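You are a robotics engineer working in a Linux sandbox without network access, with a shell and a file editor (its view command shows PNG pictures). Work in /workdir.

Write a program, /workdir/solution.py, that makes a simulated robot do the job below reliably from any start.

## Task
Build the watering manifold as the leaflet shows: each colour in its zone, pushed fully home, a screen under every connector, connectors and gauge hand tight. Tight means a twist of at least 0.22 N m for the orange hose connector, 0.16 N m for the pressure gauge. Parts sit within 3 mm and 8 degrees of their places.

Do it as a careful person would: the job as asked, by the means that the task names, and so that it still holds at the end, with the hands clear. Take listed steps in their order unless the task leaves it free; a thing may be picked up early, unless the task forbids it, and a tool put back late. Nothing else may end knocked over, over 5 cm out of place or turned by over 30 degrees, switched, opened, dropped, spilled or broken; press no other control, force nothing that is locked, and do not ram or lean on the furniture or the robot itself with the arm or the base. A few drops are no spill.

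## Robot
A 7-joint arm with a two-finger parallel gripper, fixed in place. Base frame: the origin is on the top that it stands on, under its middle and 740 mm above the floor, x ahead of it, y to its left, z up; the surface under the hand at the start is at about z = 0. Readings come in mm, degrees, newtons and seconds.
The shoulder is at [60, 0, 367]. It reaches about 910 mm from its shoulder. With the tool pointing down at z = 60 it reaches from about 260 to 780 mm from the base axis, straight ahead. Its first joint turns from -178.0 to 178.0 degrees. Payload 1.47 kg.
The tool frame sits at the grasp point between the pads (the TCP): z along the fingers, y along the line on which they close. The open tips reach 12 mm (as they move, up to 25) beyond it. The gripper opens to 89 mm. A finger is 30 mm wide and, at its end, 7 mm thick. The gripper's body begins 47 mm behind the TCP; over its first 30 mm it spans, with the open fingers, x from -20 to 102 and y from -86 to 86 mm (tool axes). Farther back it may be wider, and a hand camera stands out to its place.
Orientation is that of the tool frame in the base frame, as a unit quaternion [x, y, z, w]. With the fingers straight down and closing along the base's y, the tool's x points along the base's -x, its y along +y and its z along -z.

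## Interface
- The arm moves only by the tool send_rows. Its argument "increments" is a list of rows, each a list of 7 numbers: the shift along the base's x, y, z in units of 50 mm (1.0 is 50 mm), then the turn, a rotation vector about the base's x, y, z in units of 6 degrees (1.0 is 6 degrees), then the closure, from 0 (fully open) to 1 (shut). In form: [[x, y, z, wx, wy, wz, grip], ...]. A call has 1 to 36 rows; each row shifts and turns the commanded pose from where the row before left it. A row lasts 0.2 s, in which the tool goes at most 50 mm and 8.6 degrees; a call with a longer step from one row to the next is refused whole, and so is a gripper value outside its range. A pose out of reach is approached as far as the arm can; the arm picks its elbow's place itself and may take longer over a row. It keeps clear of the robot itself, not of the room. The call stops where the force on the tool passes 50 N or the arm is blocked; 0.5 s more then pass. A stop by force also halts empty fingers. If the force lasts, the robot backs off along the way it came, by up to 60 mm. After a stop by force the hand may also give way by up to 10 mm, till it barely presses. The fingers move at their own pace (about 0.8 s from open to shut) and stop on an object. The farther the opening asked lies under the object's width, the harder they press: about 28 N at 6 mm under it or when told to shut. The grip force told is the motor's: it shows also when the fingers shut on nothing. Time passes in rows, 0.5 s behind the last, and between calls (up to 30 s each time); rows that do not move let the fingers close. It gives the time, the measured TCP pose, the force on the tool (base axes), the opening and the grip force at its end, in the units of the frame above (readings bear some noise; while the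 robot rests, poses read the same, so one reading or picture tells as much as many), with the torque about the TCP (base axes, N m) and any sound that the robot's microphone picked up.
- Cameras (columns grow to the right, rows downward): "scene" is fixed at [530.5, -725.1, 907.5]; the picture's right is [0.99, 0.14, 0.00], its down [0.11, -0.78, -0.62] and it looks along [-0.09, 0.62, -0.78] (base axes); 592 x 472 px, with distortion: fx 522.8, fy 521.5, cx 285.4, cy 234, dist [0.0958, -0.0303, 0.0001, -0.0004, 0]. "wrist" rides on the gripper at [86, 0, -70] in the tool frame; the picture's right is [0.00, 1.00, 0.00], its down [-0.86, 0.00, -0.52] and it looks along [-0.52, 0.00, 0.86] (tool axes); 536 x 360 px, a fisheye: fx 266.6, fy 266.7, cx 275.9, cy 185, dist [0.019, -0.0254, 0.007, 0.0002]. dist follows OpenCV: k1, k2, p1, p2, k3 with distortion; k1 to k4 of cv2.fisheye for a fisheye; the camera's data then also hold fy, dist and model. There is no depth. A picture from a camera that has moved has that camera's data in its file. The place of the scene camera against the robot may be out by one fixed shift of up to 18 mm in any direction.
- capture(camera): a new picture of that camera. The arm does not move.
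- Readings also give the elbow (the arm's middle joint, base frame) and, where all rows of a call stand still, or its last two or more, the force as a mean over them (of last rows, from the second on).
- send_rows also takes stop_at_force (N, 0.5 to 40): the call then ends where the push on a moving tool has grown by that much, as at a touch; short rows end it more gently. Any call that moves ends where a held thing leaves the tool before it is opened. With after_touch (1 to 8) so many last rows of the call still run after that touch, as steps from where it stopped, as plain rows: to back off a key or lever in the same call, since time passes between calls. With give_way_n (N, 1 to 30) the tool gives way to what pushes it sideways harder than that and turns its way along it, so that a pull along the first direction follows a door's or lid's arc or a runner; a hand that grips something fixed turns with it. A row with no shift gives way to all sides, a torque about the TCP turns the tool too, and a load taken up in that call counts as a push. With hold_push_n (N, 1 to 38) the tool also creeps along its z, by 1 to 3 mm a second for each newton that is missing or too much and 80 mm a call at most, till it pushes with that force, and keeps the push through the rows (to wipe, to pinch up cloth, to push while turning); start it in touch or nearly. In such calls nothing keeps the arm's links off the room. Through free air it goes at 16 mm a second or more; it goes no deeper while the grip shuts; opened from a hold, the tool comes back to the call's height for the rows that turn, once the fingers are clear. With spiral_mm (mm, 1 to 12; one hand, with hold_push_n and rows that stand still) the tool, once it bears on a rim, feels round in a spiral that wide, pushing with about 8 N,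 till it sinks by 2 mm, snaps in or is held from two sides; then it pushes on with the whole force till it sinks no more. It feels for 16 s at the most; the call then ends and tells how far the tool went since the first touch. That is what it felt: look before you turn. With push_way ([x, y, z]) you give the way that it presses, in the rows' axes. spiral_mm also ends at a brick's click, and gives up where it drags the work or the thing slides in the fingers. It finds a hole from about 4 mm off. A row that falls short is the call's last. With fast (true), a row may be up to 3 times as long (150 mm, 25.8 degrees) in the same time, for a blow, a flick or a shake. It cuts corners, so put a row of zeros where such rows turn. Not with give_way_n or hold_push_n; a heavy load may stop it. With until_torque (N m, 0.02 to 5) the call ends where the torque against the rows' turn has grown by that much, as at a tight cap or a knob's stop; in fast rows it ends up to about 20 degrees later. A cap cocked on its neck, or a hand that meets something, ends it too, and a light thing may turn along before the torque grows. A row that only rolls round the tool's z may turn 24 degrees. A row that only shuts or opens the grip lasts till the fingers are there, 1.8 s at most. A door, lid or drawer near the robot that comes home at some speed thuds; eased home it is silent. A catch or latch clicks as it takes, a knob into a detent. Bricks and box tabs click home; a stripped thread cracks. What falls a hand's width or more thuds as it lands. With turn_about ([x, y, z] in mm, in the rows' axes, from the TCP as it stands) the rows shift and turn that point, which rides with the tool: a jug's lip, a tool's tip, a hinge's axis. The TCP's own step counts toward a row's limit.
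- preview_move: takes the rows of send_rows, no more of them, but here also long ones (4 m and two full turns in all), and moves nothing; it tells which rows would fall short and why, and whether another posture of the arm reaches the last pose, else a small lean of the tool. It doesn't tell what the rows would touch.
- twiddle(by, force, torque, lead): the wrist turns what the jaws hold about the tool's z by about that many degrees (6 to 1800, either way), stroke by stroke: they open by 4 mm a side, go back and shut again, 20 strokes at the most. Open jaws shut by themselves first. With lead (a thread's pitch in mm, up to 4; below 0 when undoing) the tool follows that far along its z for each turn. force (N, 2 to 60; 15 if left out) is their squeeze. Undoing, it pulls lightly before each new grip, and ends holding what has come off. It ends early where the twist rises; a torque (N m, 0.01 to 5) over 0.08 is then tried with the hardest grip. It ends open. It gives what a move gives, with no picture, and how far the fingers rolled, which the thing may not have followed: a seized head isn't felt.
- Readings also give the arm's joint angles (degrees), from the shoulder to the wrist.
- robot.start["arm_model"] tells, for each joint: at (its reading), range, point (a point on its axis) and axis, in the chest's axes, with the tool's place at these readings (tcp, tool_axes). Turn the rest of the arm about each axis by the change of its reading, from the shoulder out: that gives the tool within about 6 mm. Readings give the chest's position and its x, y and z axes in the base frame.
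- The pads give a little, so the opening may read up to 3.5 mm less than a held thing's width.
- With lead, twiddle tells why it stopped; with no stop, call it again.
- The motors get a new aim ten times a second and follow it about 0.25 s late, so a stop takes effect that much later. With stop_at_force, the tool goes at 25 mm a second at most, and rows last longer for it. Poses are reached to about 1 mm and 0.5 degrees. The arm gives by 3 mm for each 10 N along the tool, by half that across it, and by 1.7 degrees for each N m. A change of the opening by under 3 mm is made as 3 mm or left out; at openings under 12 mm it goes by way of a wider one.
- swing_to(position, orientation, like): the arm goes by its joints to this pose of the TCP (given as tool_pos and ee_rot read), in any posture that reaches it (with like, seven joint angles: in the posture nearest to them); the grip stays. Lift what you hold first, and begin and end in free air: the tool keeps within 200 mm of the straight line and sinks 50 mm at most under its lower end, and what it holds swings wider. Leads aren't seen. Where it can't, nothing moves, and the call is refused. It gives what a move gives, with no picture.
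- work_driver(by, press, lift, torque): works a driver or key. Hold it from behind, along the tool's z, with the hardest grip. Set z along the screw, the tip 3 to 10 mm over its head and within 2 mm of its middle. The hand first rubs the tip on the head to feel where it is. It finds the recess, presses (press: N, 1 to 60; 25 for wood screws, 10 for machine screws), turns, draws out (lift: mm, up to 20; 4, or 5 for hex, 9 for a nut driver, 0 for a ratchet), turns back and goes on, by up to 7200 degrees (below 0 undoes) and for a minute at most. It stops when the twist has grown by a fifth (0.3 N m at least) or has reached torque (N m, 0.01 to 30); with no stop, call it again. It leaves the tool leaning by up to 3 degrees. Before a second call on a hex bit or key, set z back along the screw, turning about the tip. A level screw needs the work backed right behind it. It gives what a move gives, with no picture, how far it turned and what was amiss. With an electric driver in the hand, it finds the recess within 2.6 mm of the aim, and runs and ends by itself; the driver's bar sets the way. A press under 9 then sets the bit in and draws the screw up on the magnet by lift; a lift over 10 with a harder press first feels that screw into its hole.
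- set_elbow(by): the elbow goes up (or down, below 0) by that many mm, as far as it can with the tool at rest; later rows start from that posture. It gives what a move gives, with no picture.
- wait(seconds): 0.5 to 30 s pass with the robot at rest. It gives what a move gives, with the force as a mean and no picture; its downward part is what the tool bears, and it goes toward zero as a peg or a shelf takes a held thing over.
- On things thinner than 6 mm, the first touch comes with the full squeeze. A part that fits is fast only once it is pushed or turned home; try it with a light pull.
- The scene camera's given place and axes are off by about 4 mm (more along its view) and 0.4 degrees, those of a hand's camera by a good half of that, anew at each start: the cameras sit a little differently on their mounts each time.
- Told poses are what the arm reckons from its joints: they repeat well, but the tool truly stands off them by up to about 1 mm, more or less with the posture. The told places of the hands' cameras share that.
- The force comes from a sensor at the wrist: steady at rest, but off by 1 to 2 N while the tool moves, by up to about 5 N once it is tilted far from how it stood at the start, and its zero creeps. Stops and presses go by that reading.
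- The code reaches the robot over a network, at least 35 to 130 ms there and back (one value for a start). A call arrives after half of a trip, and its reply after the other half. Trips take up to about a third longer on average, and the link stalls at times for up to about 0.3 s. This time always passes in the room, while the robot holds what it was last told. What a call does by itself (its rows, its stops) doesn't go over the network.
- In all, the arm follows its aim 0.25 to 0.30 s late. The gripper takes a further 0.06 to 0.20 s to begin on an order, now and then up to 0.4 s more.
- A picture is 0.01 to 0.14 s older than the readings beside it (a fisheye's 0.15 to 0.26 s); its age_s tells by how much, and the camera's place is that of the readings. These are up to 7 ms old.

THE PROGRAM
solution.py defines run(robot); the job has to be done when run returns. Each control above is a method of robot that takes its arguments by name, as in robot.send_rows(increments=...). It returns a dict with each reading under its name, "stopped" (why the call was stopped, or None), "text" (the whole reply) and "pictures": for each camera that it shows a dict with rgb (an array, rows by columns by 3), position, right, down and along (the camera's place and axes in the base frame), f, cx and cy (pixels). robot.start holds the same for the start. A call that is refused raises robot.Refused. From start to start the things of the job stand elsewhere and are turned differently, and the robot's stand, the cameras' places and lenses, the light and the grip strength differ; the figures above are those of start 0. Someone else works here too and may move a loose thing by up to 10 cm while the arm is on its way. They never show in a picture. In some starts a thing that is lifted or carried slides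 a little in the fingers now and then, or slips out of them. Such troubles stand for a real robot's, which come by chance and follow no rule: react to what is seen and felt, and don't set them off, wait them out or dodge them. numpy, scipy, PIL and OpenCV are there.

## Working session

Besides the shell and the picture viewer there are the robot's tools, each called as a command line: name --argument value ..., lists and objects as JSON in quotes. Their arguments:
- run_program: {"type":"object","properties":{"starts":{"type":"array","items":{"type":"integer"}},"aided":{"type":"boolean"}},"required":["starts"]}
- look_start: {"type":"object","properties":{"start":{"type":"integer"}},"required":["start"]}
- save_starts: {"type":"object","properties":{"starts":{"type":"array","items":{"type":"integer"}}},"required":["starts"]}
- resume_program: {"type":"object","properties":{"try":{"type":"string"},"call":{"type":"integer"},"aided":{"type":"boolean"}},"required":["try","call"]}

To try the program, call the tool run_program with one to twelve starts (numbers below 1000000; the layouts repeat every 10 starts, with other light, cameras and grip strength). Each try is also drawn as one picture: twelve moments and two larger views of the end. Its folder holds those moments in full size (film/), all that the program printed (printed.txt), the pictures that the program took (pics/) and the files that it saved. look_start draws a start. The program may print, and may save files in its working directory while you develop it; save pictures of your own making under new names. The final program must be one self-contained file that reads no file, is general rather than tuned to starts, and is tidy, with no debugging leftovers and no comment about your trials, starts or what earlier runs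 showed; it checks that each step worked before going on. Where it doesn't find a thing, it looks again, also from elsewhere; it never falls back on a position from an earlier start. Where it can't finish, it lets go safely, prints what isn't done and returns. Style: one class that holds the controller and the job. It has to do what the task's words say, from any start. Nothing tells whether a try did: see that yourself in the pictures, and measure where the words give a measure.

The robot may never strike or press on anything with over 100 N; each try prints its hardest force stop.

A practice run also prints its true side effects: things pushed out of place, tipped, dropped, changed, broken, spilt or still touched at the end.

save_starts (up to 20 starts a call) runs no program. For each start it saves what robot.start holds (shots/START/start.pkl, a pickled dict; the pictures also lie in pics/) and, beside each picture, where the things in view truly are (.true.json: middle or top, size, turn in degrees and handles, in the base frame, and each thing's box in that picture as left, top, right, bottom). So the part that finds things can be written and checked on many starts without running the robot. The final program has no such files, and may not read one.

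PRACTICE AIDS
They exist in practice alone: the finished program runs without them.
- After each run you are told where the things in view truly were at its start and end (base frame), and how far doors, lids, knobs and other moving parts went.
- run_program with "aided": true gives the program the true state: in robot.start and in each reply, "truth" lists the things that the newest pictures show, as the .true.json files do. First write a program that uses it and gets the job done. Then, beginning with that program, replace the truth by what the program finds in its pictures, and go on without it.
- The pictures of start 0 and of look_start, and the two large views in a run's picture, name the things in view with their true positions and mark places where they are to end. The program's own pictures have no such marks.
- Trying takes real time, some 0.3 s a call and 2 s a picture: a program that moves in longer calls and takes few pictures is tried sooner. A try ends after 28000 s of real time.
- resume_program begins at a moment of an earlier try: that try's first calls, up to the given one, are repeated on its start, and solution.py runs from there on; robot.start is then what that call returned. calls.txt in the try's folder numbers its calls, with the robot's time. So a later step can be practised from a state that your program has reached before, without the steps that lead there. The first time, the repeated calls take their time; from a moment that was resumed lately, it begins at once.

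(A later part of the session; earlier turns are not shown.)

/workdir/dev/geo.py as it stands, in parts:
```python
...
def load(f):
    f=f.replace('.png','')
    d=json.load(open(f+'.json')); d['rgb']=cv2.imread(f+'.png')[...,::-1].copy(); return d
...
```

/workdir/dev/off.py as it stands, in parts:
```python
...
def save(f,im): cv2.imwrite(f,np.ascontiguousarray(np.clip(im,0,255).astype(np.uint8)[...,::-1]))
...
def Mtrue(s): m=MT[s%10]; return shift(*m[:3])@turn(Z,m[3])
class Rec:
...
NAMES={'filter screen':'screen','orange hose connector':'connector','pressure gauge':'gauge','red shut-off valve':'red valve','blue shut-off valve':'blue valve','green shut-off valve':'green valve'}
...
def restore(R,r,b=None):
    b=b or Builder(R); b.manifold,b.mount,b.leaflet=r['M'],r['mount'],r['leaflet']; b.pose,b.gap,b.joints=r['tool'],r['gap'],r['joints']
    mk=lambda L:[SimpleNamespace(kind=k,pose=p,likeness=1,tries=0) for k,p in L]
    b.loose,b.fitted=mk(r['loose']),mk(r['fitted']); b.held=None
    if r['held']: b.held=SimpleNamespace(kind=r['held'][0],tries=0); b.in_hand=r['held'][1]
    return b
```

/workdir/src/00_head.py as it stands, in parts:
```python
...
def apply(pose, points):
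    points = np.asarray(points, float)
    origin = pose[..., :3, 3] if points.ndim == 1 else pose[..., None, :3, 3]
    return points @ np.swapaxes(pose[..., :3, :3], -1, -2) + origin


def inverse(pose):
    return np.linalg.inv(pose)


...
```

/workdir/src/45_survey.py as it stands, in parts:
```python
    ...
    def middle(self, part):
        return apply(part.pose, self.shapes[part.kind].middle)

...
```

```bash
cd /workdir; cat dev/lg.sh; cat dev/off.py; grep -n "" runs/053_start200/log.txt | awk '$2>=1060 && $2<=1400' | cut -c1-210 | head -150
```

```text
#!/bin/bash
# lg.sh run from to
awk -v a=$2 -v b=$3 '$1>=a && $1<=b' /workdir/runs/$1/log.txt | grep -v "stop_at_force': 4}.*j7 [-0-9.]*  *$" | sed -E "s/stopped in row ([0-9]+): the force on the tool changed.*/S\1/; s/'//g; s/, /,/g; s/ +/ /g; s/hold_push_n/hp/; s/stop_at_force/sf/; s/until_torque/ut/; s/,push_way: \[0,0,-1\]//; s/\. send //" | cut -c1-${4:-170}
# offline harness: Builder on a saved start
import glob,pickle,json,time,numpy as np,cv2,sys
np.set_printoptions(precision=2, suppress=True, linewidth=200)
exec(''.join(open(f).read() for f in sorted(glob.glob('/workdir/src/*.py'))),globals())
class Mock:
    class Refused(Exception): pass
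    def __init__(s,n): s.start=pickle.load(open(f'/workdir/shots/{n}/start.pkl','rb'))
def pic(f):
    f=f.replace('.png',''); d=json.load(open(f+'.json')); d['rgb']=cv2.imread(f+'.png')[...,::-1].copy(); return d
def save(f,im): cv2.imwrite(f,np.ascontiguousarray(np.clip(im,0,255).astype(np.uint8)[...,::-1]))
def tile(ims,cols):
    h=max(i.shape[0] for i in ims);w=max(i.shape[1] for i in ims)
    ims=[np.pad(i,((0,h-i.shape[0]),(0,w-i.shape[1]),(0,0))) for i in ims]
    while len(ims)%cols: ims.append(np.zeros_like(ims[0]))
    return np.vstack([np.hstack(ims[k:k+cols]) for k in range(0,len(ims),cols)])
MT={0:(550,-73,0,-45),1:(550,-73,0,-45),3:(550,-73,0,-45),2:(460,63,-2,180),9:(460,63,-2,180),5:(510,63,-2,180),6:(460,113,-2,180),7:(410,113,-2,180),4:(287,-490,0,-90),8:(352,-125,0,-135)}
def Mtrue(s): m=MT[s%10]; return shift(*m[:3])@turn(Z,m[3])
class Rec:
    class Refused(Exception): pass
    def __init__(s,f):
        d=pickle.load(open(f,'rb')); s.start=d['start']; s.rec=d['rec']
def mkview(b,r):
    v=b.view(r['pic'],b.mount); v.tool,v.gap,v.joints=r['tool'],r['gap'],r['joints']; return v
def dots(im,px,col,sc=1):
    for u,v in px:
        u=int(round((u+.5)*sc-.5));v=int(round((v+.5)*sc-.5))
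        if 0<=u<im.shape[1] and 0<=v<im.shape[0]: im[v,u]=col
def plane(b,v,M,xr,yr,z,res):
    xs=np.arange(*xr,res);ys=np.arange(*yr,res)[::-1]
    P=np.stack(np.broadcast_arrays(xs[None,:],ys[:,None],z),-1).astype(float)
    uv=b.project(v,apply(M,P.reshape(-1,3))).reshape(len(ys),len(xs),2).astype(np.float32)
    return cv2.remap(v.rgb,uv[...,0],uv[...,1],cv2.INTER_CUBIC)
import os
def calibrated(s,run='028'):
    R=Rec(f'/workdir/runs/{run}_start{s}/rec.pkl'); b=Builder(R)
    views=[b.hide(mkview(b,r),bench=False) for r in R.rec[1:11+1]]
    f=f'/workdir/v/cal{run}_{s}.pkl'
    if os.path.exists(f): b.manifold,b.mount=pickle.load(open(f,'rb'))
    else:
        q,b.manifold=b.spot_manifold(views); r0=b.manifold; res=b.calibrate(views); pickle.dump((b.manifold,b.mount),open(f,'wb'))
        print(s,'%.2f'%q,'rough',b.between(Mtrue(s),r0)[[0,1,5]],'fine',b.between(Mtrue(s),b.manifold)[[0,1,2,5]],b.between(np.eye(4),b.mount),res)
    for v in views: v.pose=v.told@b.mount
    b.measure_leaflet(views)
    return R,b,views
NAMES={'filter screen':'screen','orange hose connector':'connector','pressure gauge':'gauge','red shut-off valve':'red valve','blue shut-off valve':'blue valve','green shut-off valve':'green valve'}
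def truths(R):
    T={}
    for r in R.rec:
        for t in r['truth'] or []:
            k=NAMES.get(t['name'],t['name'])
            if k in NAMES.values() or 'riser' in k: T[k,tuple(np.round(np.array(t['centre'])/15))]=dict(t,kind=k)
    return list(T.values())
def centre(b,p):
    return apply(p.pose,((7 if 'valve' in p.kind else 0),0,b.shapes[p.kind].length/2))
def overlay(b,v,parts,sc=2,col=(255,0,255)):
    im=cv2.resize(v.rgb,None,fx=sc,fy=sc,interpolation=cv2.INTER_CUBIC)
    for p in parts:
        pts=b.outline(b.shapes[p.kind],apply(inverse(p.pose),v.pose[:3,3]))[0]
        dots(im,b.project(v,apply(p.pose,pts)),(0,255,255) if 'red' in p.kind or 'purple' in p.kind or p.kind in('screen','connector') else col,sc)
    return im
def crop(b,v,im,P,sc,w=200,h=None):
    h=h or w; c=(b.project(v,P)+.5)*sc; im=np.pad(im,((h,h),(w,w),(0,0))); u=int(np.clip(c[0],0,im.shape[1]-2*w))+w//2; t=int(np.clip(c[1],0,im.shape[0]-2*h))+h//2
    return im[t:t+h,u:u+w].copy()
def restore(R,r,b=None):
    b=b or Builder(R); b.manifold,b.mount,b.leaflet=r['M'],r['mount'],r['leaflet']; b.pose,b.gap,b.joints=r['tool'],r['gap'],r['joints']
    mk=lambda L:[SimpleNamespace(kind=k,pose=p,likeness=1,tries=0) for k,p in L]
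    b.loose,b.fitted=mk(r['loose']),mk(r['fitted']); b.held=None
    if r['held']: b.held=SimpleNamespace(kind=r['held'][0],tries=0); b.in_hand=r['held'][1]
    return b
```

View /workdir/runs/053_start266/film.png

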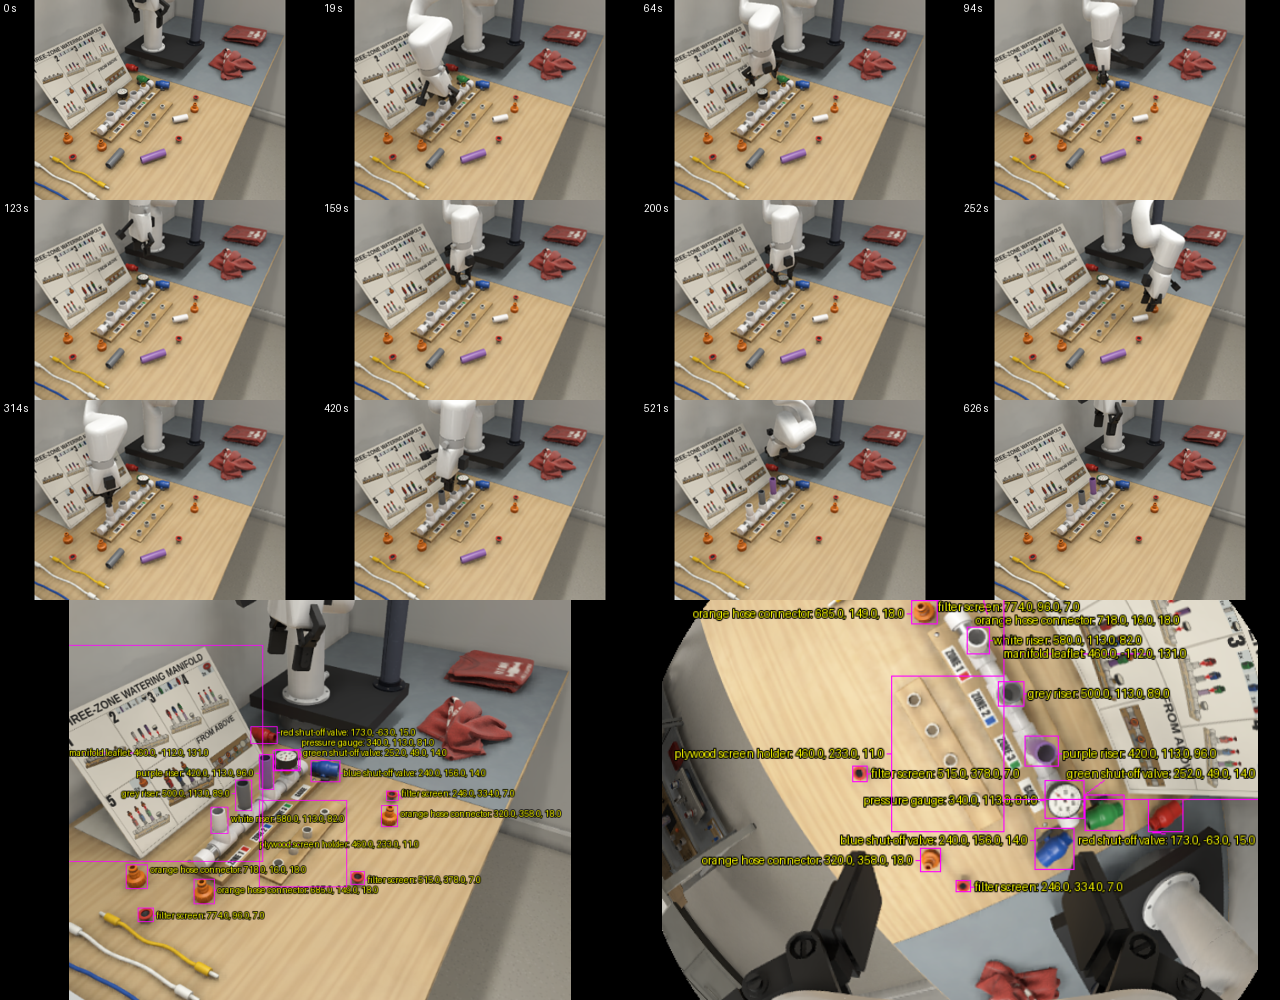

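```bash
cd /workdir && dev/lg.sh 053_start266 290 380 200; echo ======; dev/lg.sh 053_start200 1060 1370 200 | grep -v "^[0-9 .]* :" | head -150
```

```text
 292 498.3 feel 
 294 499.1 {sf: 3} [420.1,112.7,166.1] F [-0.8,-0.8,0.9] T [0.11,-0.1,0.0] gap 0.0 j7 136.7 S10
 294 501.8 -> 0.9
 295 502.8 -> 0.9
 295 502.8 fit red valve 0
 295 502.8 bring red valve 0
 295 502.8 examine red valve
 304 516.3 -> red valve M[287.4 176.9 15.9] tilt 92
 304 516.3 plan_grasp red valve 
 304 516.3 -> None
 304 516.3 plan_grasp red valve 
 304 516.3 -> None
 304 516.3 shift_aside red valve
 304 516.3 !! Setback: there is no way to take the red valve
 304 516.3 fit red valve 0
 304 516.3 bring red valve 0
 304 516.3 examine red valve
 312 529.0 -> red valve M[285.1 176.8 25. ] tilt 92
 312 529.0 plan_grasp red valve 
 312 529.0 -> None
 312 529.0 plan_grasp red valve 
 312 529.0 -> None
 312 529.0 shift_aside red valve
 312 529.0 !! Setback: there is no way to take the red valve
 312 529.0 fit red valve 0
 312 529.0 bring red valve 0
 312 529.0 examine red valve
 322 546.3 -> red valve M[285.3 176.8 24.9] tilt 90
 322 546.3 plan_grasp red valve 
 322 546.3 -> None
 322 546.3 plan_grasp red valve 
 322 546.3 -> None
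 322 546.3 shift_aside red valve
 322 546.3 !! Setback: there is no way to take the red valve
 322 546.3 fit red valve 0
 322 546.3 bring red valve 0
 322 546.3 examine red valve
 331 561.8 -> red valve M[287.3 176.8 15.9] tilt 90
 331 561.8 plan_grasp red valve 
 331 561.8 -> None
 331 561.8 plan_grasp red valve 
 331 561.8 -> None
 331 561.8 shift_aside red valve
 331 561.8 !! Setback: there is no way to take the red valve
 331 561.8 fit red valve 0
 331 561.8 bring red valve 0
 331 561.8 examine red valve
 341 578.5 -> red valve M[287.2 176.9 15.9] tilt 90
 341 578.5 plan_grasp red valve 
 341 578.5 -> None
 341 578.5 plan_grasp red valve 
 341 578.5 -> None
 341 578.5 shift_aside red valve
 341 578.5 grasp red valve 
 345 592.6 . swin {} [498.8,-101.0,755.1] F [-0.1,-0.5,0.0] T [-0.03,0.02,0.07] gap 79.9 j7 70.4 the arm was blocked; the commanded pose is now the measured one
 345 595.0 !! Setback: the arm was blocked; the commanded pose is now the measured one
 345 595.0 fit red valve 0
 345 595.0 bring red valve 0
 345 595.0 examine red valve
 350 602.8 !! Setback: the arm cannot get there
 350 602.8 fit red valve 0
 350 602.8 bring red valve 0
 350 602.8 examine red valve
 353 605.4 !! Setback: the arm cannot get there
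 353 605.4 fit red valve 0
 353 605.4 bring red valve 0
 353 605.4 examine red valve
 356 607.6 !! Setback: the arm cannot get there
 356 607.6 fit red valve 0
 356 607.6 bring red valve 0
 356 607.6 examine red valve
 359 609.9 !! Setback: the arm cannot get there
 359 609.9 fit red valve 0
 359 609.9 bring red valve 0
 359 609.9 examine red valve
 362 612.1 !! Setback: the arm cannot get there
 362 612.1 fit red valve 0
 362 612.1 bring red valve 0
 362 612.1 examine red valve
 365 614.3 !! Setback: the arm cannot get there
 365 614.3 fit red valve 0
 365 614.3 bring red valve 0
 365 614.3 examine red valve
 368 616.4 !! Setback: the arm cannot get there
 368 616.4 !! Giving up: it has gone wrong too often
 373 625.9 !! Not done: red valve at port 1,blue valve at port 2,green valve at port 3,screen at port 1,screen at port 2,screen at port 3,connector at port 1,connector at port 2,connector at port 3
======
1066 1694.3 feel 
1068 1695.2 {sf: 3} [521.2,-44.7,230.9] F [0.1,0.0,0.4] T [0.01,0.07,0.03] gap 0.0 j7 -109.7 S11
1068 1698.0 -> -0.3
1069 1699.0 -> -0.3
1069 1699.0 fit connector 2
1069 1699.0 bring connector 2
1069 1699.0 examine connector
1077 1708.8 -> connector M[263.7 195.6 20.1] tilt 0
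1077 1708.8 plan_grasp connector 
1077 1708.8 -> None
1077 1708.8 plan_grasp connector 
1077 1708.8 -> None
1077 1708.8 shift_aside connector
1077 1708.8 !! Setback: there is no way to take the connector
1077 1708.8 fit connector 2
1077 1708.8 bring connector 2
1077 1708.8 examine connector
1083 1716.2 -> connector M[263.7 195.5 20.1] tilt 0
1083 1716.2 plan_grasp connector 
1083 1716.2 -> None
1083 1716.2 plan_grasp connector 
1083 1716.2 -> None
1083 1716.2 shift_aside connector
1083 1716.2 !! Setback: there is no way to take the connector
1083 1716.2 fit connector 2
1083 1716.2 bring connector 2
1083 1716.2 examine connector
1089 1723.7 -> connector M[263.6 195.5 20.1] tilt 0
1089 1723.7 plan_grasp connector 
1089 1723.7 -> None
1089 1723.7 plan_grasp connector 
1089 1723.7 -> None
1089 1723.7 shift_aside connector
1089 1723.7 grasp connector 
1102 1745.7 -> gap 17.2
1103 1745.7 {sf: 8} [713.9,-219.1,104.2] F [1.0,-0.2,-0.1] T [0.0,0.09,0.1] gap 17.2 j7 83.0 
1104 1753.6 {sf: 8} [704.7,-224.3,104.4] F [1.7,0.4,-0.3] T [-0.06,0.14,0.06] gap 17.2 j7 81.0 
1105 1754.6 {sf: 3} [705.6,-224.9,95.2] F [2.7,-0.4,0.0] T [-0.07,0.13,0.1] gap 17.2 j7 80.1 S4
1105 1756.0 let_go 
1107 1758.8 examine connector
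1119 1773.0 -> connector M[227. 146. 16.6] tilt 89
1119 1773.0 plan_grasp connector 
1119 1773.0 -> None
1119 1773.0 plan_grasp connector 
1119 1773.0 -> lean 42 b120 s40 w16+10 room 1.0 q [-38. 67. 29. 73. 26. 25. -39.]
1119 1773.0 grasp connector 
1128 1783.8 {sf: 4} [808.0,-149.8,51.8] F [1.1,0.4,1.2] T [-0.02,0.15,0.09] gap 26.1 j7 -36.3 S4
1128 1785.3 !! Setback: the fingers met something on their way to the connector
1129 1786.4 fit connector 2
1129 1786.4 bring connector 2
1129 1786.4 examine connector
1137 1796.0 -> connector M[226.3 140.8 13.9] tilt 111
1137 1796.0 plan_grasp connector 
1137 1796.0 -> None
1137 1796.0 plan_grasp connector 
1137 1796.0 -> None
1137 1796.0 shift_aside connector
1137 1796.0 grasp connector 
1147 1815.0 -> gap 40.6
1148 1815.0 {sf: 8} [754.3,-179.9,60.7] F [0.7,0.2,-0.1] T [-0.04,0.13,0.02] gap 40.6 j7 51.1 
1149 1818.8 {sf: 3} [754.4,-180.1,48.1] F [0.1,0.4,0.2] T [-0.06,0.03,0.01] gap 40.6 j7 50.7 
1150 1820.0 {sf: 2} [754.8,-180.1,37.1] F [0.7,0.3,0.3] T [-0.04,0.11,0.02] gap 40.6 j7 50.5 S14
1150 1823.3 let_go 
1152 1826.5 examine connector
1163 1838.5 -> connector M[235.2 67.8 14.3] tilt 103
1163 1838.5 plan_grasp connector 
1163 1838.5 -> None
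1163 1838.5 plan_grasp connector 
1163 1838.5 -> lean 16 b90 s7 w34+16 room 6.5 q [-30. 60. 24. 74. -40. 37. 2.]
1163 1838.5 grasp connector 
1175 1857.6 -> gap 34.3
1175 1857.6 set_down
1175 1857.6 carry 
1178 1860.8 {sf: 3} [355.7,-345.6,48.2] F [0.3,0.2,-0.2] T [-0.01,0.06,0.02] gap 34.3 j7 0.7 
1179 1862.7 {sf: 2} [356.0,-345.5,35.3] F [0.4,0.1,-0.1] T [0.01,0.1,0.03] gap 34.3 j7 1.0 S16
1179 1866.5 let_go 
1181 1869.2 examine connector
1187 1876.1 -> connector M[ 38.8 -327.6 14. ] tilt 111
1187 1876.1 plan_grasp connector 
1187 1876.1 -> None
1187 1876.1 plan_grasp connector 
1187 1876.1 -> lean 5 b105 s9 w34+16 room 12.8 q [-44. 19. -4. 140. 8. 15. -13.]
1187 1876.1 grasp connector 
1199 1893.7 -> gap 34.3
1199 1893.7 set_down
1199 1893.7 carry 
1202 1896.2 {sf: 3} [405.0,-258.1,45.8] F [0.3,0.0,-0.1] T [0.02,0.06,0.03] gap 34.3 j7 -16.9 
1203 1898.1 {sf: 2} [405.3,-258.3,33.7] F [0.2,0.1,0.1] T [0.04,0.08,0.03] gap 34.3 j7 -16.7 S15
1203 1901.6 let_go 
1205 1904.4 examine connector
1212 1912.1 -> connector M[ 8. -245.2 14. ] tilt 111
1212 1912.1 plan_grasp connector 
1212 1912.1 -> None
1212 1912.1 plan_grasp connector 
1212 1912.1 -> lean 22 b90 s7 w34+16 room 6.3 q [ -32. 17. -13. 142. 67. 27. -105.]
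1212 1912.1 grasp connector 
1224 1930.8 -> gap 34.3
1224 1930.8 set_down
1224 1930.8 carry 
1226 1932.9 {sf: 3} [397.4,-249.9,49.6] F [0.3,0.2,-0.4] T [-0.02,0.06,0.03] gap 34.3 j7 -109.6 
1227 1934.9 {sf: 2} [397.4,-250.6,37.3] F [0.5,0.2,0.1] T [-0.01,0.07,0.03] gap 34.3 j7 -110.2 S14
1227 1938.3 let_go 
1229 1941.0 examine connector
1235 1947.1 -> connector M[ 25.6 -251.9 14. ] tilt 111
1235 1947.1 plan_grasp connector 
1235 1947.1 -> None
1235 1947.1 plan_grasp connector 
1235 1947.1 -> lean 23 b90 s7 w34+16 room 6.2 q [ -55. 29. 6. 120. 19. 48. -122.]
1235 1947.1 grasp connector 
1246 1964.8 -> gap 34.3
1246 1964.8 set_down
1246 1964.8 carry 
1249 1967.2 {sf: 3} [354.6,-334.8,49.9] F [0.2,0.0,-0.2] T [0.02,0.05,0.02] gap 34.3 j7 -113.8 
1250 1969.2 {sf: 2} [355.0,-335.5,38.2] F [0.1,-0.3,0.2] T [0.07,0.05,0.02] gap 34.3 j7 -113.9 S15
1250 1972.7 let_go 
1252 1975.4 !! Setback: the connector does not come to lie so that it can be fitted
1252 1975.4 fit connector 2
1252 1975.4 bring connector 2
1252 1975.4 examine connector
1258 1981.5 -> connector M[ 59.1 -340.1 14. ] tilt 111
1258 1981.5 plan_grasp connector 
1258 1981.5 -> None
1258 1981.5 plan_grasp connector 
1258 1981.5 -> lean 5 b104 s9 w34+16 room 12.8 q [-46. 24. -6. 129. 15. 30. 58.]
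1258 1981.5 grasp connector 
1269 1998.8 -> gap 34.3
1269 1998.8 set_down
1269 1998.8 carry 
1272 2001.5 {sf: 3} [353.4,-330.0,45.9] F [-0.1,-0.2,-0.2] T [0.04,0.01,0.05] gap 34.3 j7 65.7 
1273 2003.5 {sf: 2} [353.7,-330.7,33.3] F [-0.2,0.5,0.3] T [-0.03,-0.01,0.05] gap 34.3 j7 65.7 S15
1273 2007.1 let_go 
1275 2009.8 examine connector
1281 2015.4 -> connector M[ 59.3 -339.7 14.1] tilt 110
1281 2015.4 plan_grasp connector 
1281 2015.4 -> None
1281 2015.4 plan_grasp connector 
1281 2015.4 -> lean 5 b104 s9 w34+16 room 12.9 q [-48. 24. -3. 128. 10. 31. 45.]
1281 2015.4 grasp connector 
1292 2031.8 -> gap 34.3
1292 2031.8 set_down
1292 2031.8 carry 
1295 2034.5 {sf: 3} [353.6,-329.9,45.8] F [-0.4,0.5,0.3] T [-0.03,-0.05,0.06] gap 34.3 j7 67.5 
1296 2036.5 {sf: 2} [353.8,-330.4,33.3] F [-0.2,0.4,0.2] T [-0.04,-0.02,0.06] gap 34.3 j7 67.5 S15
1296 2040.0 let_go 
1298 2042.6 examine connector
1304 2048.7 -> connector M[ 58.9 -339.8 14. ] tilt 111
1304 2048.7 plan_grasp connector 
1304 2048.7 -> None
1304 2048.7 plan_grasp connector 
1304 2048.7 -> lean 5 b104 s9 w34+16 room 12.8 q [-46. 24. -5. 128. 12. 33. 36.]
```

View /workdir/runs/053_start200/film.png

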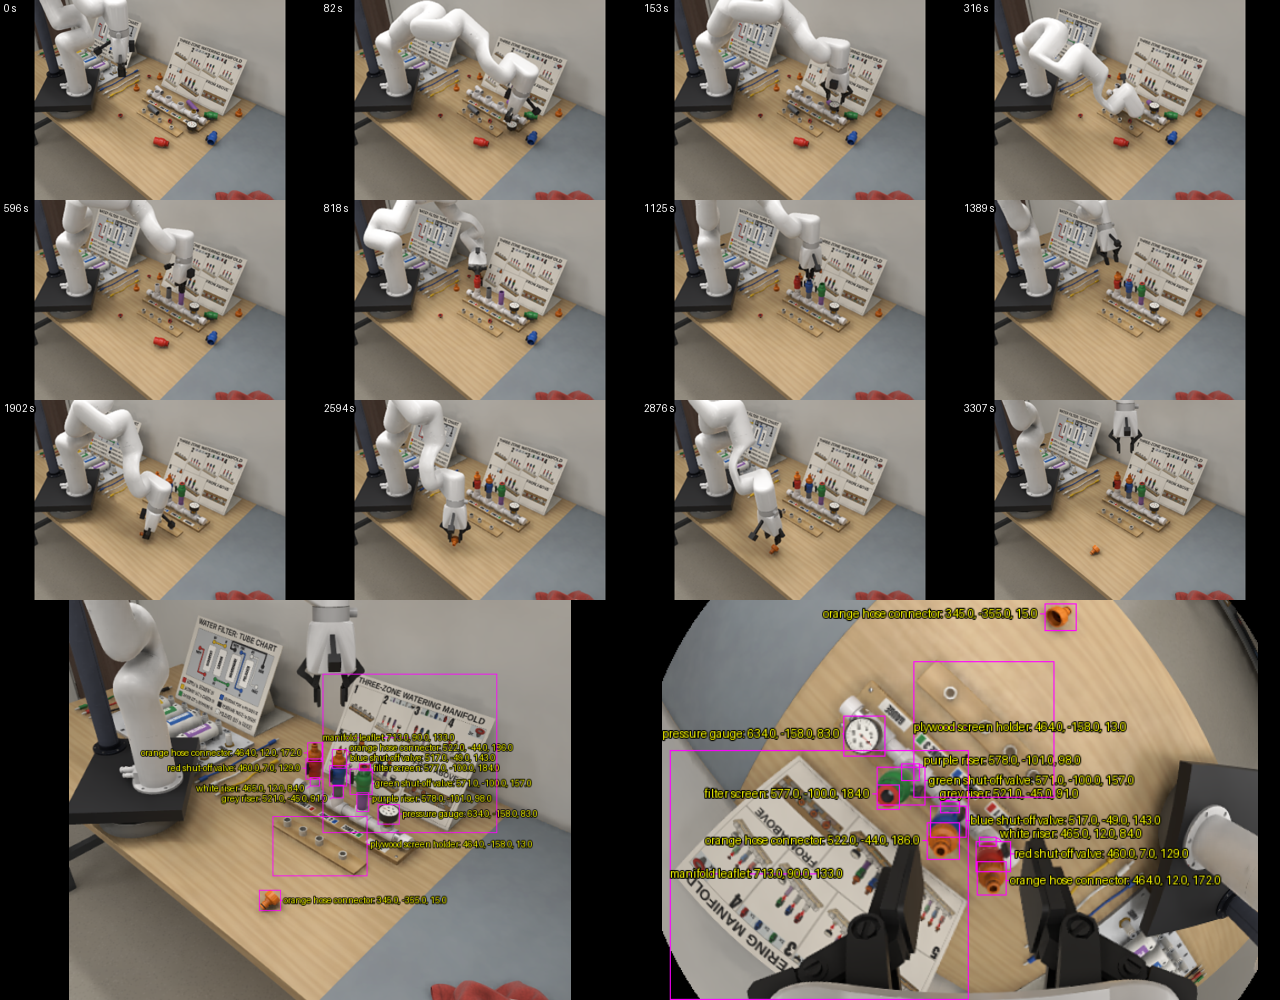

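```bash
cd /workdir/dev && export OMP_NUM_THREADS=1 OPENBLAS_NUM_THREADS=1; ls ../shots | wc -l; ls ../shots | tr '\n' ' '; ls; cat > t50.py <<'E'
from off import *
R=Rec('/workdir/runs/053_start266/rec.pkl')
print([ (r['call'], r['joints'].round().tolist()) for r in R.rec if r['call']>295])
r=[r for r in R.rec if r['call']<=341][-1]
b=restore(R,r); print(b.low,b.high); print(b.joint_points, b.joint_axes, b.tool_at_zero)
for p in b.loose: print(p.kind,b.middle(p),p.pose[:3,2],p.pose[:3,0])
E
python3 t50.py; sed -n 338,352p ../runs/053_start266/calls.txt | cut -c1-300
```

```text
20
0 1 10 11 12 13 14 15 16 17 18 19 2 3 4 5 6 7 8 9 base0.py
col.py
ed.py
geo.py
kin0.py
last.sh
leaf.py
lg.sh
m1.py
m2.py
m3.py
mk.sh
mont.py
off.py
t1.py
t10.py
t11.py
t12.py
t13.py
t14.py
t15.py
t16.py
t17.py
t18.py
t19.py
t2.py
t20.py
t21.py
t22.py
t23.py
t24.py
t25.py
t26.py
t27.py
t28.py
t29.py
t3.py
t30.py
t31.py
t32.py
t33.py
t34.py
t35.py
t36.py
t37.py
t38.py
t39.py
t4.py
t40.py
t41.py
t5.py
t6.py
t7.py
t8.py
t9.py
wrap.py
x_carve.py
x_collect.py
x_common.py
x_drop.py
x_log.py
x_r.py
x_t.py
xt.sh
[(299, [28.0, 2.0, 6.0, 167.0, -29.0, 49.0, 147.0]), (304, [12.0, 27.0, 27.0, 153.0, 136.0, -38.0, 24.0]), (307, [-12.0, 31.0, 46.0, 150.0, 135.0, -48.0, 16.0]), (312, [26.0, 25.0, 10.0, 153.0, 142.0, -38.0, 139.0]), (318, [-17.0, 33.0, 50.0, 150.0, 132.0, -50.0, 19.0]), (322, [25.0, 25.0, 11.0, 153.0, 141.0, -38.0, 140.0]), (326, [-18.0, 33.0, 50.0, 150.0, 132.0, -50.0, 19.0]), (331, [24.0, 25.0, 13.0, 153.0, 141.0, -38.0, 140.0]), (336, [-19.0, 33.0, 52.0, 151.0, 131.0, -50.0, 20.0]), (341, [24.0, 25.0, 13.0, 153.0, 141.0, -38.0, 140.0]), (350, [10.0, 25.0, 14.0, 144.0, 150.0, -43.0, 87.0]), (353, [-8.0, 28.0, 34.0, 146.0, 140.0, -48.0, 99.0]), (356, [-15.0, 31.0, 42.0, 147.0, 136.0, -50.0,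 104.0]), (359, [-18.0, 32.0, 45.0, 147.0, 134.0, -52.0, 106.0]), (362, [-20.0, 33.0, 47.0, 148.0, 133.0, -52.0, 108.0]), (365, [-20.0, 33.0, 47.0, 148.0, 133.0, -52.0, 108.0]), (368, [-20.0, 33.0, 47.0, 148.0, 133.0, -52.0, 108.0]), (373, [18.0, -17.0, 13.0, 127.0, -8.0, 62.0, 64.0])]
[-175. -116. -175.   -3. -175.  -95. -175.] [175. 118. 175. 181. 175. 178. 175.]
[[  60.      0.    366.8 ]
 [  60.      0.    366.8 ]
 [  59.94    0.    659.84]
 [ 112.49   -0.03  659.85]
 [  35.02    0.03 1002.36]
 [  35.02    0.03 1002.36]
 [ -41.04    0.06 1099.28]] [[ 0.  0.  1.]
 [ 0.  1. -0.]
 [-0.  0.  1.]
 [ 0.  1. -0.]
 [ 0. -0.  1.]
 [ 0.  1.  0.]
 [-0.  0.  1.]] [[  -1.     -0.     -0.    -41.06]
 [   0.     -1.      0.      0.11]
 [  -0.      0.      1.   1249.09]
 [   0.      0.      0.      1.  ]]
connector [718.27  16.1   12.22] [0. 0. 1.] [1.   0.07 0.  ]
connector [684.94 149.23  12.22] [0. 0. 1.] [0.95 0.3  0.  ]
connector [319.52 359.49  12.22] [0. 0. 1.] [ 0.98 -0.18  0.  ]
red valve [178.69 -64.53  17.29] [-0.07  1.    0.01] [-0.86 -0.05 -0.51]
green valve [246.7   52.7   17.14] [-0.16 -0.99 -0.02] [ 0.86 -0.13 -0.49]
screen [515.33 378.68  11.5 ] [0. 0. 1.] [ 0.9  -0.44  0.  ]
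screen [774.44  96.81  11.5 ] [0. 0. 1.] [0.92 0.4  0.  ]
screen [245.87 334.83  11.5 ] [0. 0. 1.] [ 1.   -0.05  0.  ]
blue valve [233.13 156.56  17.29] [ 0.28 -0.96 -0.01] [ 0.81  0.24 -0.53]
338 576.3 s swing_to
339 577.4 s swing_to
340 578.5 s wait
341 578.6 s capture
342 584.0 s send_rows
343 590.4 s swing_to
344 592.6 s swing_to
345 595.0 s swing_to
346 598.5 s swing_to
347 600.5 s swing_to
348 601.8 s swing_to
349 602.8 s wait
350 602.9 s capture
351 604.3 s swing_to
352 605.4 s wait
```

save_starts --starts '[1000,1001,1002,1003,1004,1005,1006,1007,1008,1009,1010,1016,1017,1014,1018,1026,1027,1024,1028,1020]'

```text
shots/1000: start.pkl, pics/000_scene.true.json, pics/000_wrist.true.json
shots/1001: start.pkl, pics/000_scene.true.json, pics/000_wrist.true.json
shots/1002: start.pkl, pics/000_scene.true.json, pics/000_wrist.true.json
shots/1003: start.pkl, pics/000_scene.true.json, pics/000_wrist.true.json
shots/1004: start.pkl, pics/000_scene.true.json, pics/000_wrist.true.json
shots/1005: start.pkl, pics/000_scene.true.json, pics/000_wrist.true.json
shots/1006: start.pkl, pics/000_scene.true.json, pics/000_wrist.true.json
shots/1007: start.pkl, pics/000_scene.true.json, pics/000_wrist.true.json
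shots/1008: start.pkl, pics/000_scene.true.json, pics/000_wrist.true.json
start 1009: the simulator could not run this start; take another
shots/1010: start.pkl, pics/000_scene.true.json, pics/000_wrist.true.json
shots/1016: start.pkl, pics/000_scene.true.json, pics/000_wrist.true.json
shots/1017: start.pkl, pics/000_scene.true.json, pics/000_wrist.true.json
shots/1014: start.pkl, pics/000_scene.true.json, pics/000_wrist.true.json
shots/1018: start.pkl, pics/000_scene.true.json, pics/000_wrist.true.json
shots/1026: start.pkl, pics/000_scene.true.json, pics/000_wrist.true.json
shots/1027: start.pkl, pics/000_scene.true.json, pics/000_wrist.true.json
shots/1024: start.pkl, pics/000_scene.true.json, pics/000_wrist.true.json
shots/1028: start.pkl, pics/000_scene.true.json, pics/000_wrist.true.json
shots/1020: start.pkl, pics/000_scene.true.json, pics/000_wrist.true.json
```

save_starts --starts '[1030,1031,1032,1033,1034,1035,1036,1037,1038,1039,1040,1046,1047,1044,1048,1056,1057,1054,1058,1050]'

```text
shots/1030: start.pkl, pics/000_scene.true.json, pics/000_wrist.true.json
shots/1031: start.pkl, pics/000_scene.true.json, pics/000_wrist.true.json
shots/1032: start.pkl, pics/000_scene.true.json, pics/000_wrist.true.json
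shots/1033: start.pkl, pics/000_scene.true.json, pics/000_wrist.true.json
shots/1034: start.pkl, pics/000_scene.true.json, pics/000_wrist.true.json
shots/1035: start.pkl, pics/000_scene.true.json, pics/000_wrist.true.json
shots/1036: start.pkl, pics/000_scene.true.json, pics/000_wrist.true.json
shots/1037: start.pkl, pics/000_scene.true.json, pics/000_wrist.true.json
shots/1038: start.pkl, pics/000_scene.true.json, pics/000_wrist.true.json
shots/1039: start.pkl, pics/000_scene.true.json, pics/000_wrist.true.json
shots/1040: start.pkl, pics/000_scene.true.json, pics/000_wrist.true.json
shots/1046: start.pkl, pics/000_scene.true.json, pics/000_wrist.true.json
shots/1047: start.pkl, pics/000_scene.true.json, pics/000_wrist.true.json
shots/1044: start.pkl, pics/000_scene.true.json, pics/000_wrist.true.json
shots/1048: start.pkl, pics/000_scene.true.json, pics/000_wrist.true.json
shots/1056: start.pkl, pics/000_scene.true.json, pics/000_wrist.true.json
shots/1057: start.pkl, pics/000_scene.true.json, pics/000_wrist.true.json
shots/1054: start.pkl, pics/000_scene.true.json, pics/000_wrist.true.json
shots/1058: start.pkl, pics/000_scene.true.json, pics/000_wrist.true.json
shots/1050: start.pkl, pics/000_scene.true.json, pics/000_wrist.true.json
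```

```bash
cd /workdir/dev && export OMP_NUM_THREADS=1 OPENBLAS_NUM_THREADS=1; cat t24.py t25.py t26.py 2>/dev/null | head -70; cat > t51.py <<'E'
from off import *
A={}
for d in glob.glob('/workdir/shots/*'):
    s=int(d.split('/')[-1]); T={}
    for f in glob.glob(d+'/pics/*.true.json'):
        J=json.load(open(f)); J=J if isinstance(J,list) else J.get('things',J)
        for t in J:
            k=NAMES.get(t['name'],t['name'])
            if k in NAMES.values() or 'riser' in k: T[k,tuple(np.round(np.array(t['centre'])/15))]=dict(t,kind=k)
    if T: A[s]=list(T.values())
pickle.dump(A,open('/workdir/v/starts.pkl','wb'))
print(len(A),np.mean([len(v) for v in A.values()]), A[0][0])
im=np.full((800,1600,3),255,np.uint8); rs=[]
for s,L in A.items():
    for t in L:
        c=np.array(t['centre'],float); m=apply(inverse(Mtrue(s)),c); r=np.hypot(*c[:2]); rs.append((r,s,t['kind'],c,m))
        col=(255,0,0) if r<260 else (0,0,255) if r>780 else (0,0,0)
        cv2.circle(im,(int(400+m[0]),int(300-m[1])),3,col,-1); cv2.circle(im,(int(850+c[0]*.7),int(280-c[1]*.65)),3,col,-1)
cv2.rectangle(im,(400-190,250),(590,350),(0,150,0)); cv2.rectangle(im,(400-212,300-131),(612,300-323),(0,150,0))
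save('/workdir/v/dist.png',im)
rs.sort(key=lambda a:a[0])
for a in rs[:22]+rs[-14:]: print('%.0f'%a[0],*a[1:])
E
python3 t51.py
```

```text
from off import *
ims=[]
R=Rec(f'/workdir/runs/033_start8/rec.pkl'); b=None
for r in R.rec:
    if 860<r['call']<940 or r['call'] in range(288,300) or r['call'] in range(365,378):
        b=restore(R,r,b); v=mkview(b,r)
        P=[p for p in b.fitted+b.loose if p.kind==('red valve' if r['call']<300 else 'blue valve')]
        print(r['call'],[(t['yaw']) for t in r['truth'] if 'blue shut' in t['name']])
        im=overlay(b,v,P,2); ims.append(crop(b,v,im,b.middle(P[0]),2,290))
save('../v/a.png',tile(ims,6))
from off import *
ims=[]
for run in ('032_start6','033_start2','033_start5','033_start8'):
  R=Rec(f'/workdir/runs/{run}/rec.pkl'); b=None
  for r0,r in zip(R.rec,R.rec[1:]):
    if r['gap']>44 and r['gap']<58 and not r['held'] and r['M'] is not None and r['call']<520:
        b=restore(R,r,b); T=b.pose@shift(z=60)
        P=[p for p in b.loose if 'valve' in p.kind and np.linalg.norm(b.middle(p)-T[:3,3])<50]
        if not P or len(b.fitted)<4: continue
        p=P[0]; v=mkview(b,r); h=inverse(T)@p.pose
        print(run,r['call'],p.kind,'gap',r['gap'],'roll %.0f'%np.degrees(np.arcsin(p.pose[2,0])),'body',apply(h,(0,0,34)),'handle',apply(h,(29.5,0,18)),apply(h,(29.5,0,50)),'tip %.1f'%b.tip(38.8))
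        if r['call'] in (295,373,328): im=overlay(b,v,P,3); ims.append(crop(b,v,im,b.middle(p),3,400))
for r in R.rec:
    if r['held'] and 'valve' in r['held'][0]:
        b=restore(R,r,b); v=mkview(b,r); p=SimpleNamespace(kind=b.held.kind,pose=b.pose@b.in_hand); ims.append(crop(b,v,overlay(b,v,[p],2)*1.3,b.middle(p),2,400))
save('../v/a.png',tile(ims,4))
from off import *
rng=np.random.default_rng(1); ims=[]; t0=time.time(); n=0
runs=sys.argv[1:] or ('032_start6','033_start2','033_start5','033_start8'); S={}
for run in runs:
  R=Rec(f'/workdir/runs/{run}/rec.pkl'); b=None
  for r in R.rec:
    if not r['held'] or r['held'][0]=='screen' or (run[:3]=='033' and r['call']>(890 if run[-1]=='5' else 1005)): continue
    b=restore(R,r,b); b.look=lambda: mkview(b,r); h0=b.in_hand.copy(); sh=b.shapes[b.held.kind]
    def diff(a,c):
        d=apply(a,(0,0,0))-apply(c,(0,0,0)); d=d@c[:3,:3]
        return np.r_[np.hypot(d[0],d[1]),d[2],angle(a[:3,2],c[:3,2])]
    s=b.has_slid(); n+=1; k=b.held.kind.split()[-1] if 'white' not in b.held.kind else 'white'
    if b.dbg[0]-b.dbg[1]>0.015: print(run,r['call'],b.held.kind,s,b.dbg)
    for _ in range(6):
        a=rng.uniform(0,6.28); m=rng.uniform(5,11)
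        b.in_hand=moved(h0,apply(h0,sh.middle),[m*np.cos(a),0,m*np.sin(a),0,rng.uniform(-7,7),0]); s=b.has_slid(); S.setdefault(k,[]).append([s,*np.abs(diff(b.in_hand,h0))]); n+=1
for k,v in S.items():
    v=np.array(v); d=v[v[:,0]>0,1:]; print(k,len(v),'found %.2f'%v[:,0].mean(),'median',np.median(d,0),'90%',np.percentile(d,90,axis=0),'max',d.max(0))
print((time.time()-t0)/n)
59 13.0 {'name': 'filter screen', 'centre': [271.0, -112.0, 9.0], 'size': [25.0, 25.0, 18.0], 'yaw': -98.0, 'tilt': 0, 'foot_top_z': [0.0, 18.0], 'box': [202, 249, 214, 260], 'kind': 'screen'}
184 1046 red valve [173. -63.  15.] [287. 176.  17.]
184 1016 red valve [173. -63.  15.] [287. 176.  17.]
184 1006 red valve [173. -63.  15.] [287. 176.  17.]
184 1056 red valve [173. -63.  15.] [287. 176.  17.]
184 6 red valve [173. -63.  15.] [287. 176.  17.]
184 1026 red valve [173. -63.  15.] [287. 176.  17.]
184 16 red valve [173. -63.  15.] [287. 176.  17.]
184 1036 red valve [173. -63.  15.] [287. 176.  17.]
191 1039 red valve [189. -28.  14.] [271.  91.  16.]
191 9 red valve [189. -28.  14.] [271.  91.  16.]
191 19 red valve [189. -28.  14.] [271.  91.  16.]
208 8 screen [ 119. -170.    9.] [ 196.58 -132.94    9.  ]
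208 1048 screen [ 119. -170.    9.] [ 196.58 -132.94    9.  ]
208 1028 screen [ 119. -170.    9.] [ 196.58 -132.94    9.  ]
208 1008 screen [ 119. -170.    9.] [ 196.58 -132.94    9.  ]
208 1058 screen [ 119. -170.    9.] [ 196.58 -132.94    9.  ]
208 1018 screen [ 119. -170.    9.] [ 196.58 -132.94    9.  ]
208 1038 screen [ 119. -170.    9.] [ 196.58 -132.94    9.  ]
208 18 screen [ 119. -170.    9.] [ 196.58 -132.94    9.  ]
214 8 blue valve [214.  12.  16.] [   0.71 -194.45   16.  ]
214 1048 blue valve [214.  12.  16.] [   0.71 -194.45   16.  ]
214 1028 blue valve [214.  12.  16.] [   0.71 -194.45   16.  ]
811 1035 screen [785. 204.   7.] [-275. -141.    9.]
811 15 screen [785. 204.   7.] [-275. -141.    9.]
836 3 red valve [ 817. -177.   16.] [262.34 115.26  16.  ]
836 13 red valve [ 817. -177.   16.] [262.34 115.26  16.  ]
836 1033 red valve [ 817. -177.   16.] [262.34 115.26  16.  ]
836 1003 red valve [ 817. -177.   16.] [262.34 115.26  16.  ]
882 1040 connector [ 874. -121.   20.] [263.04 195.16  20.  ]
882 1030 connector [ 874. -121.   20.] [263.04 195.16  20.  ]
882 1050 connector [ 874. -121.   20.] [263.04 195.16  20.  ]
882 1020 connector [ 874. -121.   20.] [263.04 195.16  20.  ]
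882 1000 connector [ 874. -121.   20.] [263.04 195.16  20.  ]
882 0 connector [ 874. -121.   20.] [263.04 195.16  20.  ]
882 1010 connector [ 874. -121.   20.] [263.04 195.16  20.  ]
882 10 connector [ 874. -121.   20.] [263.04 195.16  20.  ]
```

View /workdir/v/dist.png

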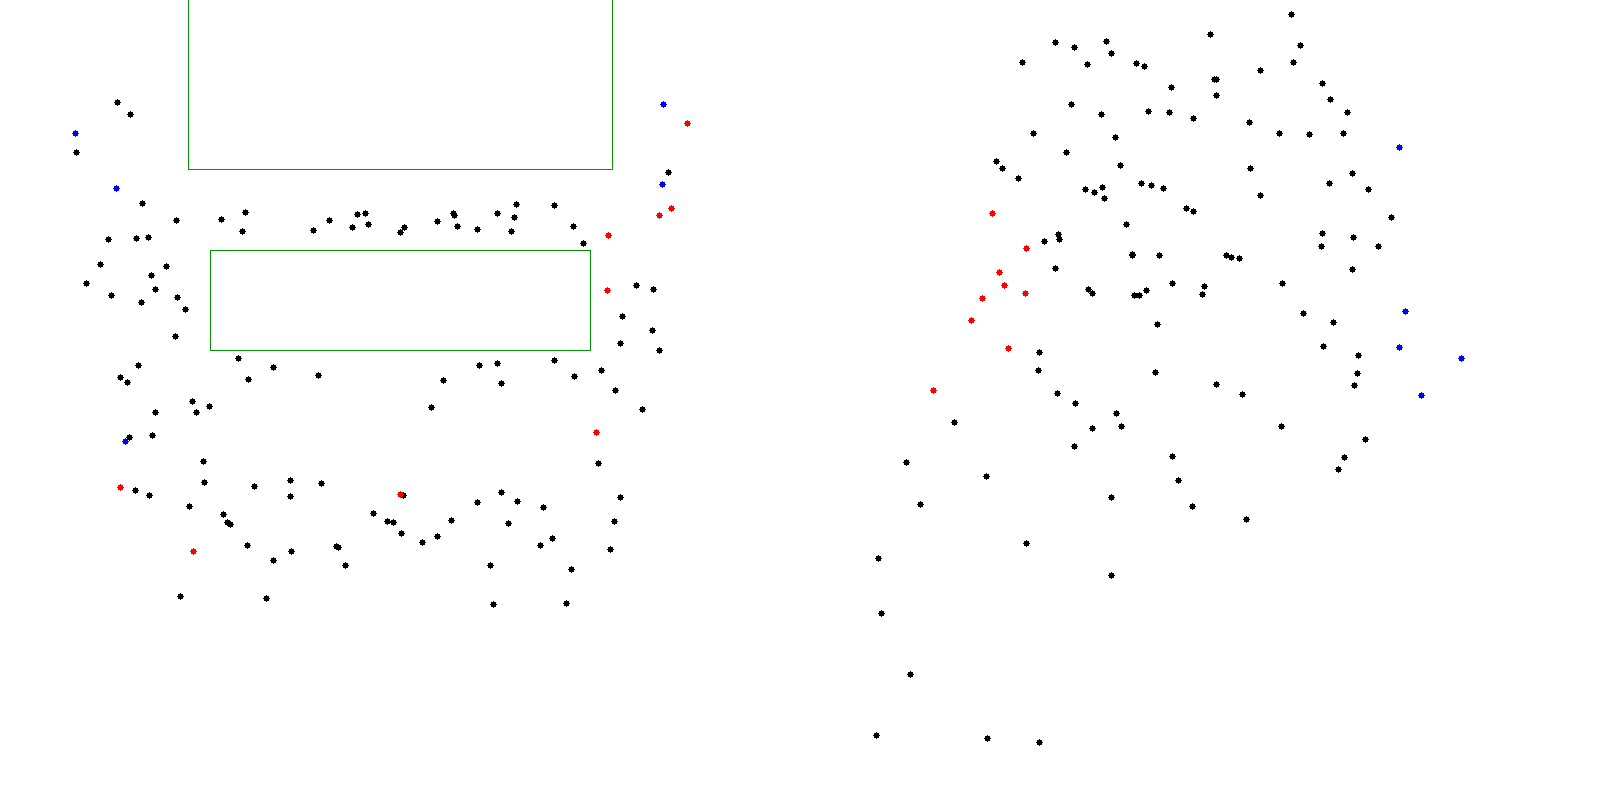

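```bash
cd /workdir && grep -A28 "fit red valve 0" runs/050_start16/log.txt | grep -v " \. \| : " | head -50 | cut -c1-170; echo; grep -A60 "fit connector 2" runs/051_start100/log.txt | grep -v " \. \| : " | head -50 | cut -c1-170; ls runs | tr '\n' ' ' | tail -c 1200
```

```text
 298  499.6  fit red valve 0
 298  499.6    bring red valve 0
 298  499.6      examine red valve
 308  514.0        -> red valve M[287.7 175.6  15.8] tilt 90 err [-1.1  0.2 -1.2] truetilt 90 yaw -176.0
 308  514.0      plan_grasp red valve  
 308  514.0        -> None
 308  514.0      plan_grasp red valve  
 308  514.0        -> None
 308  514.0      shift_aside red valve
 308  514.0  !! Setback: there is no way to take the red valve
 308  514.0  fit red valve 0
 308  514.0    bring red valve 0
 308  514.0      examine red valve
 317  529.5        -> red valve M[287.5 175.6  15.9] tilt 90 err [-0.9  0.3 -1.1] truetilt 90 yaw -176.0
 317  529.5      plan_grasp red valve  
 317  529.5        -> None
 317  529.5      plan_grasp red valve  
 317  529.5        -> None
 317  529.5      shift_aside red valve
 317  529.5        grasp red valve 
 330  557.2          -> gap 38.8
 332  563.7        let_go 
 334  566.5      examine red valve
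 348  590.5        -> red valve M[288.6  78.7  15.7] tilt 90 err [ 1.   0.1 -2.3] truetilt 91 yaw 147.0
 348  590.5      plan_grasp red valve  
 348  590.5        -> None
 348  590.5      plan_grasp red valve  
 348  590.5        -> None
 348  590.5      shift_aside red valve
 348  590.5        grasp red valve 
 358  609.4          -> gap 71.6

1040 1727.7  fit connector 2
1040 1727.7    bring connector 2
1040 1727.7      examine connector
1048 1738.8        -> connector M[264.  195.7  20.1] tilt 0
1048 1738.8      plan_grasp connector  
1048 1738.8        -> None
1048 1738.8      plan_grasp connector  
1048 1738.8        -> None
1048 1738.8      shift_aside connector
1048 1738.8        grasp connector 
1059 1760.5          -> gap 16.6
1062 1771.2        let_go 
1064 1774.1      examine connector
1073 1785.9        -> connector M[237.9  97.3  20.1] tilt 0
1073 1785.9      plan_grasp connector  
1073 1785.9        -> None
1073 1785.9      plan_grasp connector  
1073 1785.9        -> lean 14 b15 s22 w16+16 room 19.6 q [-8. 58. -8. 72. 12. 36. -9.]
1073 1785.9      grasp connector 
1083 1803.1        -> gap 17.3
1083 1803.1      set_down
1083 1803.1        carry  
1087 1812.7        let_go 
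1089 1815.3      examine connector
1095 1821.3        -> connector M[  50.1 -329.5   20.1] tilt 0
1095 1821.3      plan_grasp connector  
1095 1821.3        -> lean 0 b0 s3 w34+16 room 5.6 q [-41.  23.  -8. 133.   7.  24. -35.]
1095 1821.3      grasp connector 
1106 1837.9        -> gap 34.6
1106 1837.9      carry   240
1108 1842.0      has_slid
1110 1843.1        -> False connector M[ 40.5  -0.7 248. ] tilt 0
1119 1879.4      holds_fast -0.6
002_start1 003_start2 004_start2 005_start3 006_start2 007_start2 008_start2 009_start2 010_start2 011_start2 012_start2 013_start2 014_start2 015_start2 016_start2 017_start2 018_start2 019_start2 020_start2 021_start2 022_start2 023_start2 024_start2 025_start2 026_start2 027_start2 028_start0 028_start1 028_start2 028_start3 028_start4 028_start5 028_start6 028_start7 028_start8 028_start9 029_start0 029_start4 029_start5 029_start7 030_start1 030_start2 030_start5 030_start6 031_start1 031_start2 031_start4 031_start5 031_start6 031_start8 032_start6 033_start2 033_start5 033_start8 034_start5 035_start5 036_start5 037_start8 038_start5 038_start8 039_start2 039_start5 039_start8 040_start2 041_start2 042_start5 043_start5 044_start2 045_start1 045_start2 045_start4 046_start0 046_start1 046_start2 046_start3 046_start4 046_start6 046_start7 046_start9 047_start6 048_start1 049_start1 050_start11 050_start12 050_start15 050_start16 050_start18 051_start100 051_start113 051_start124 051_start137 051_start149 051_start158 052_start124 053_start200 053_start211 053_start222 053_start233 053_start244 053_start255 053_start266 053_start277 053_start288 053_start299 
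```

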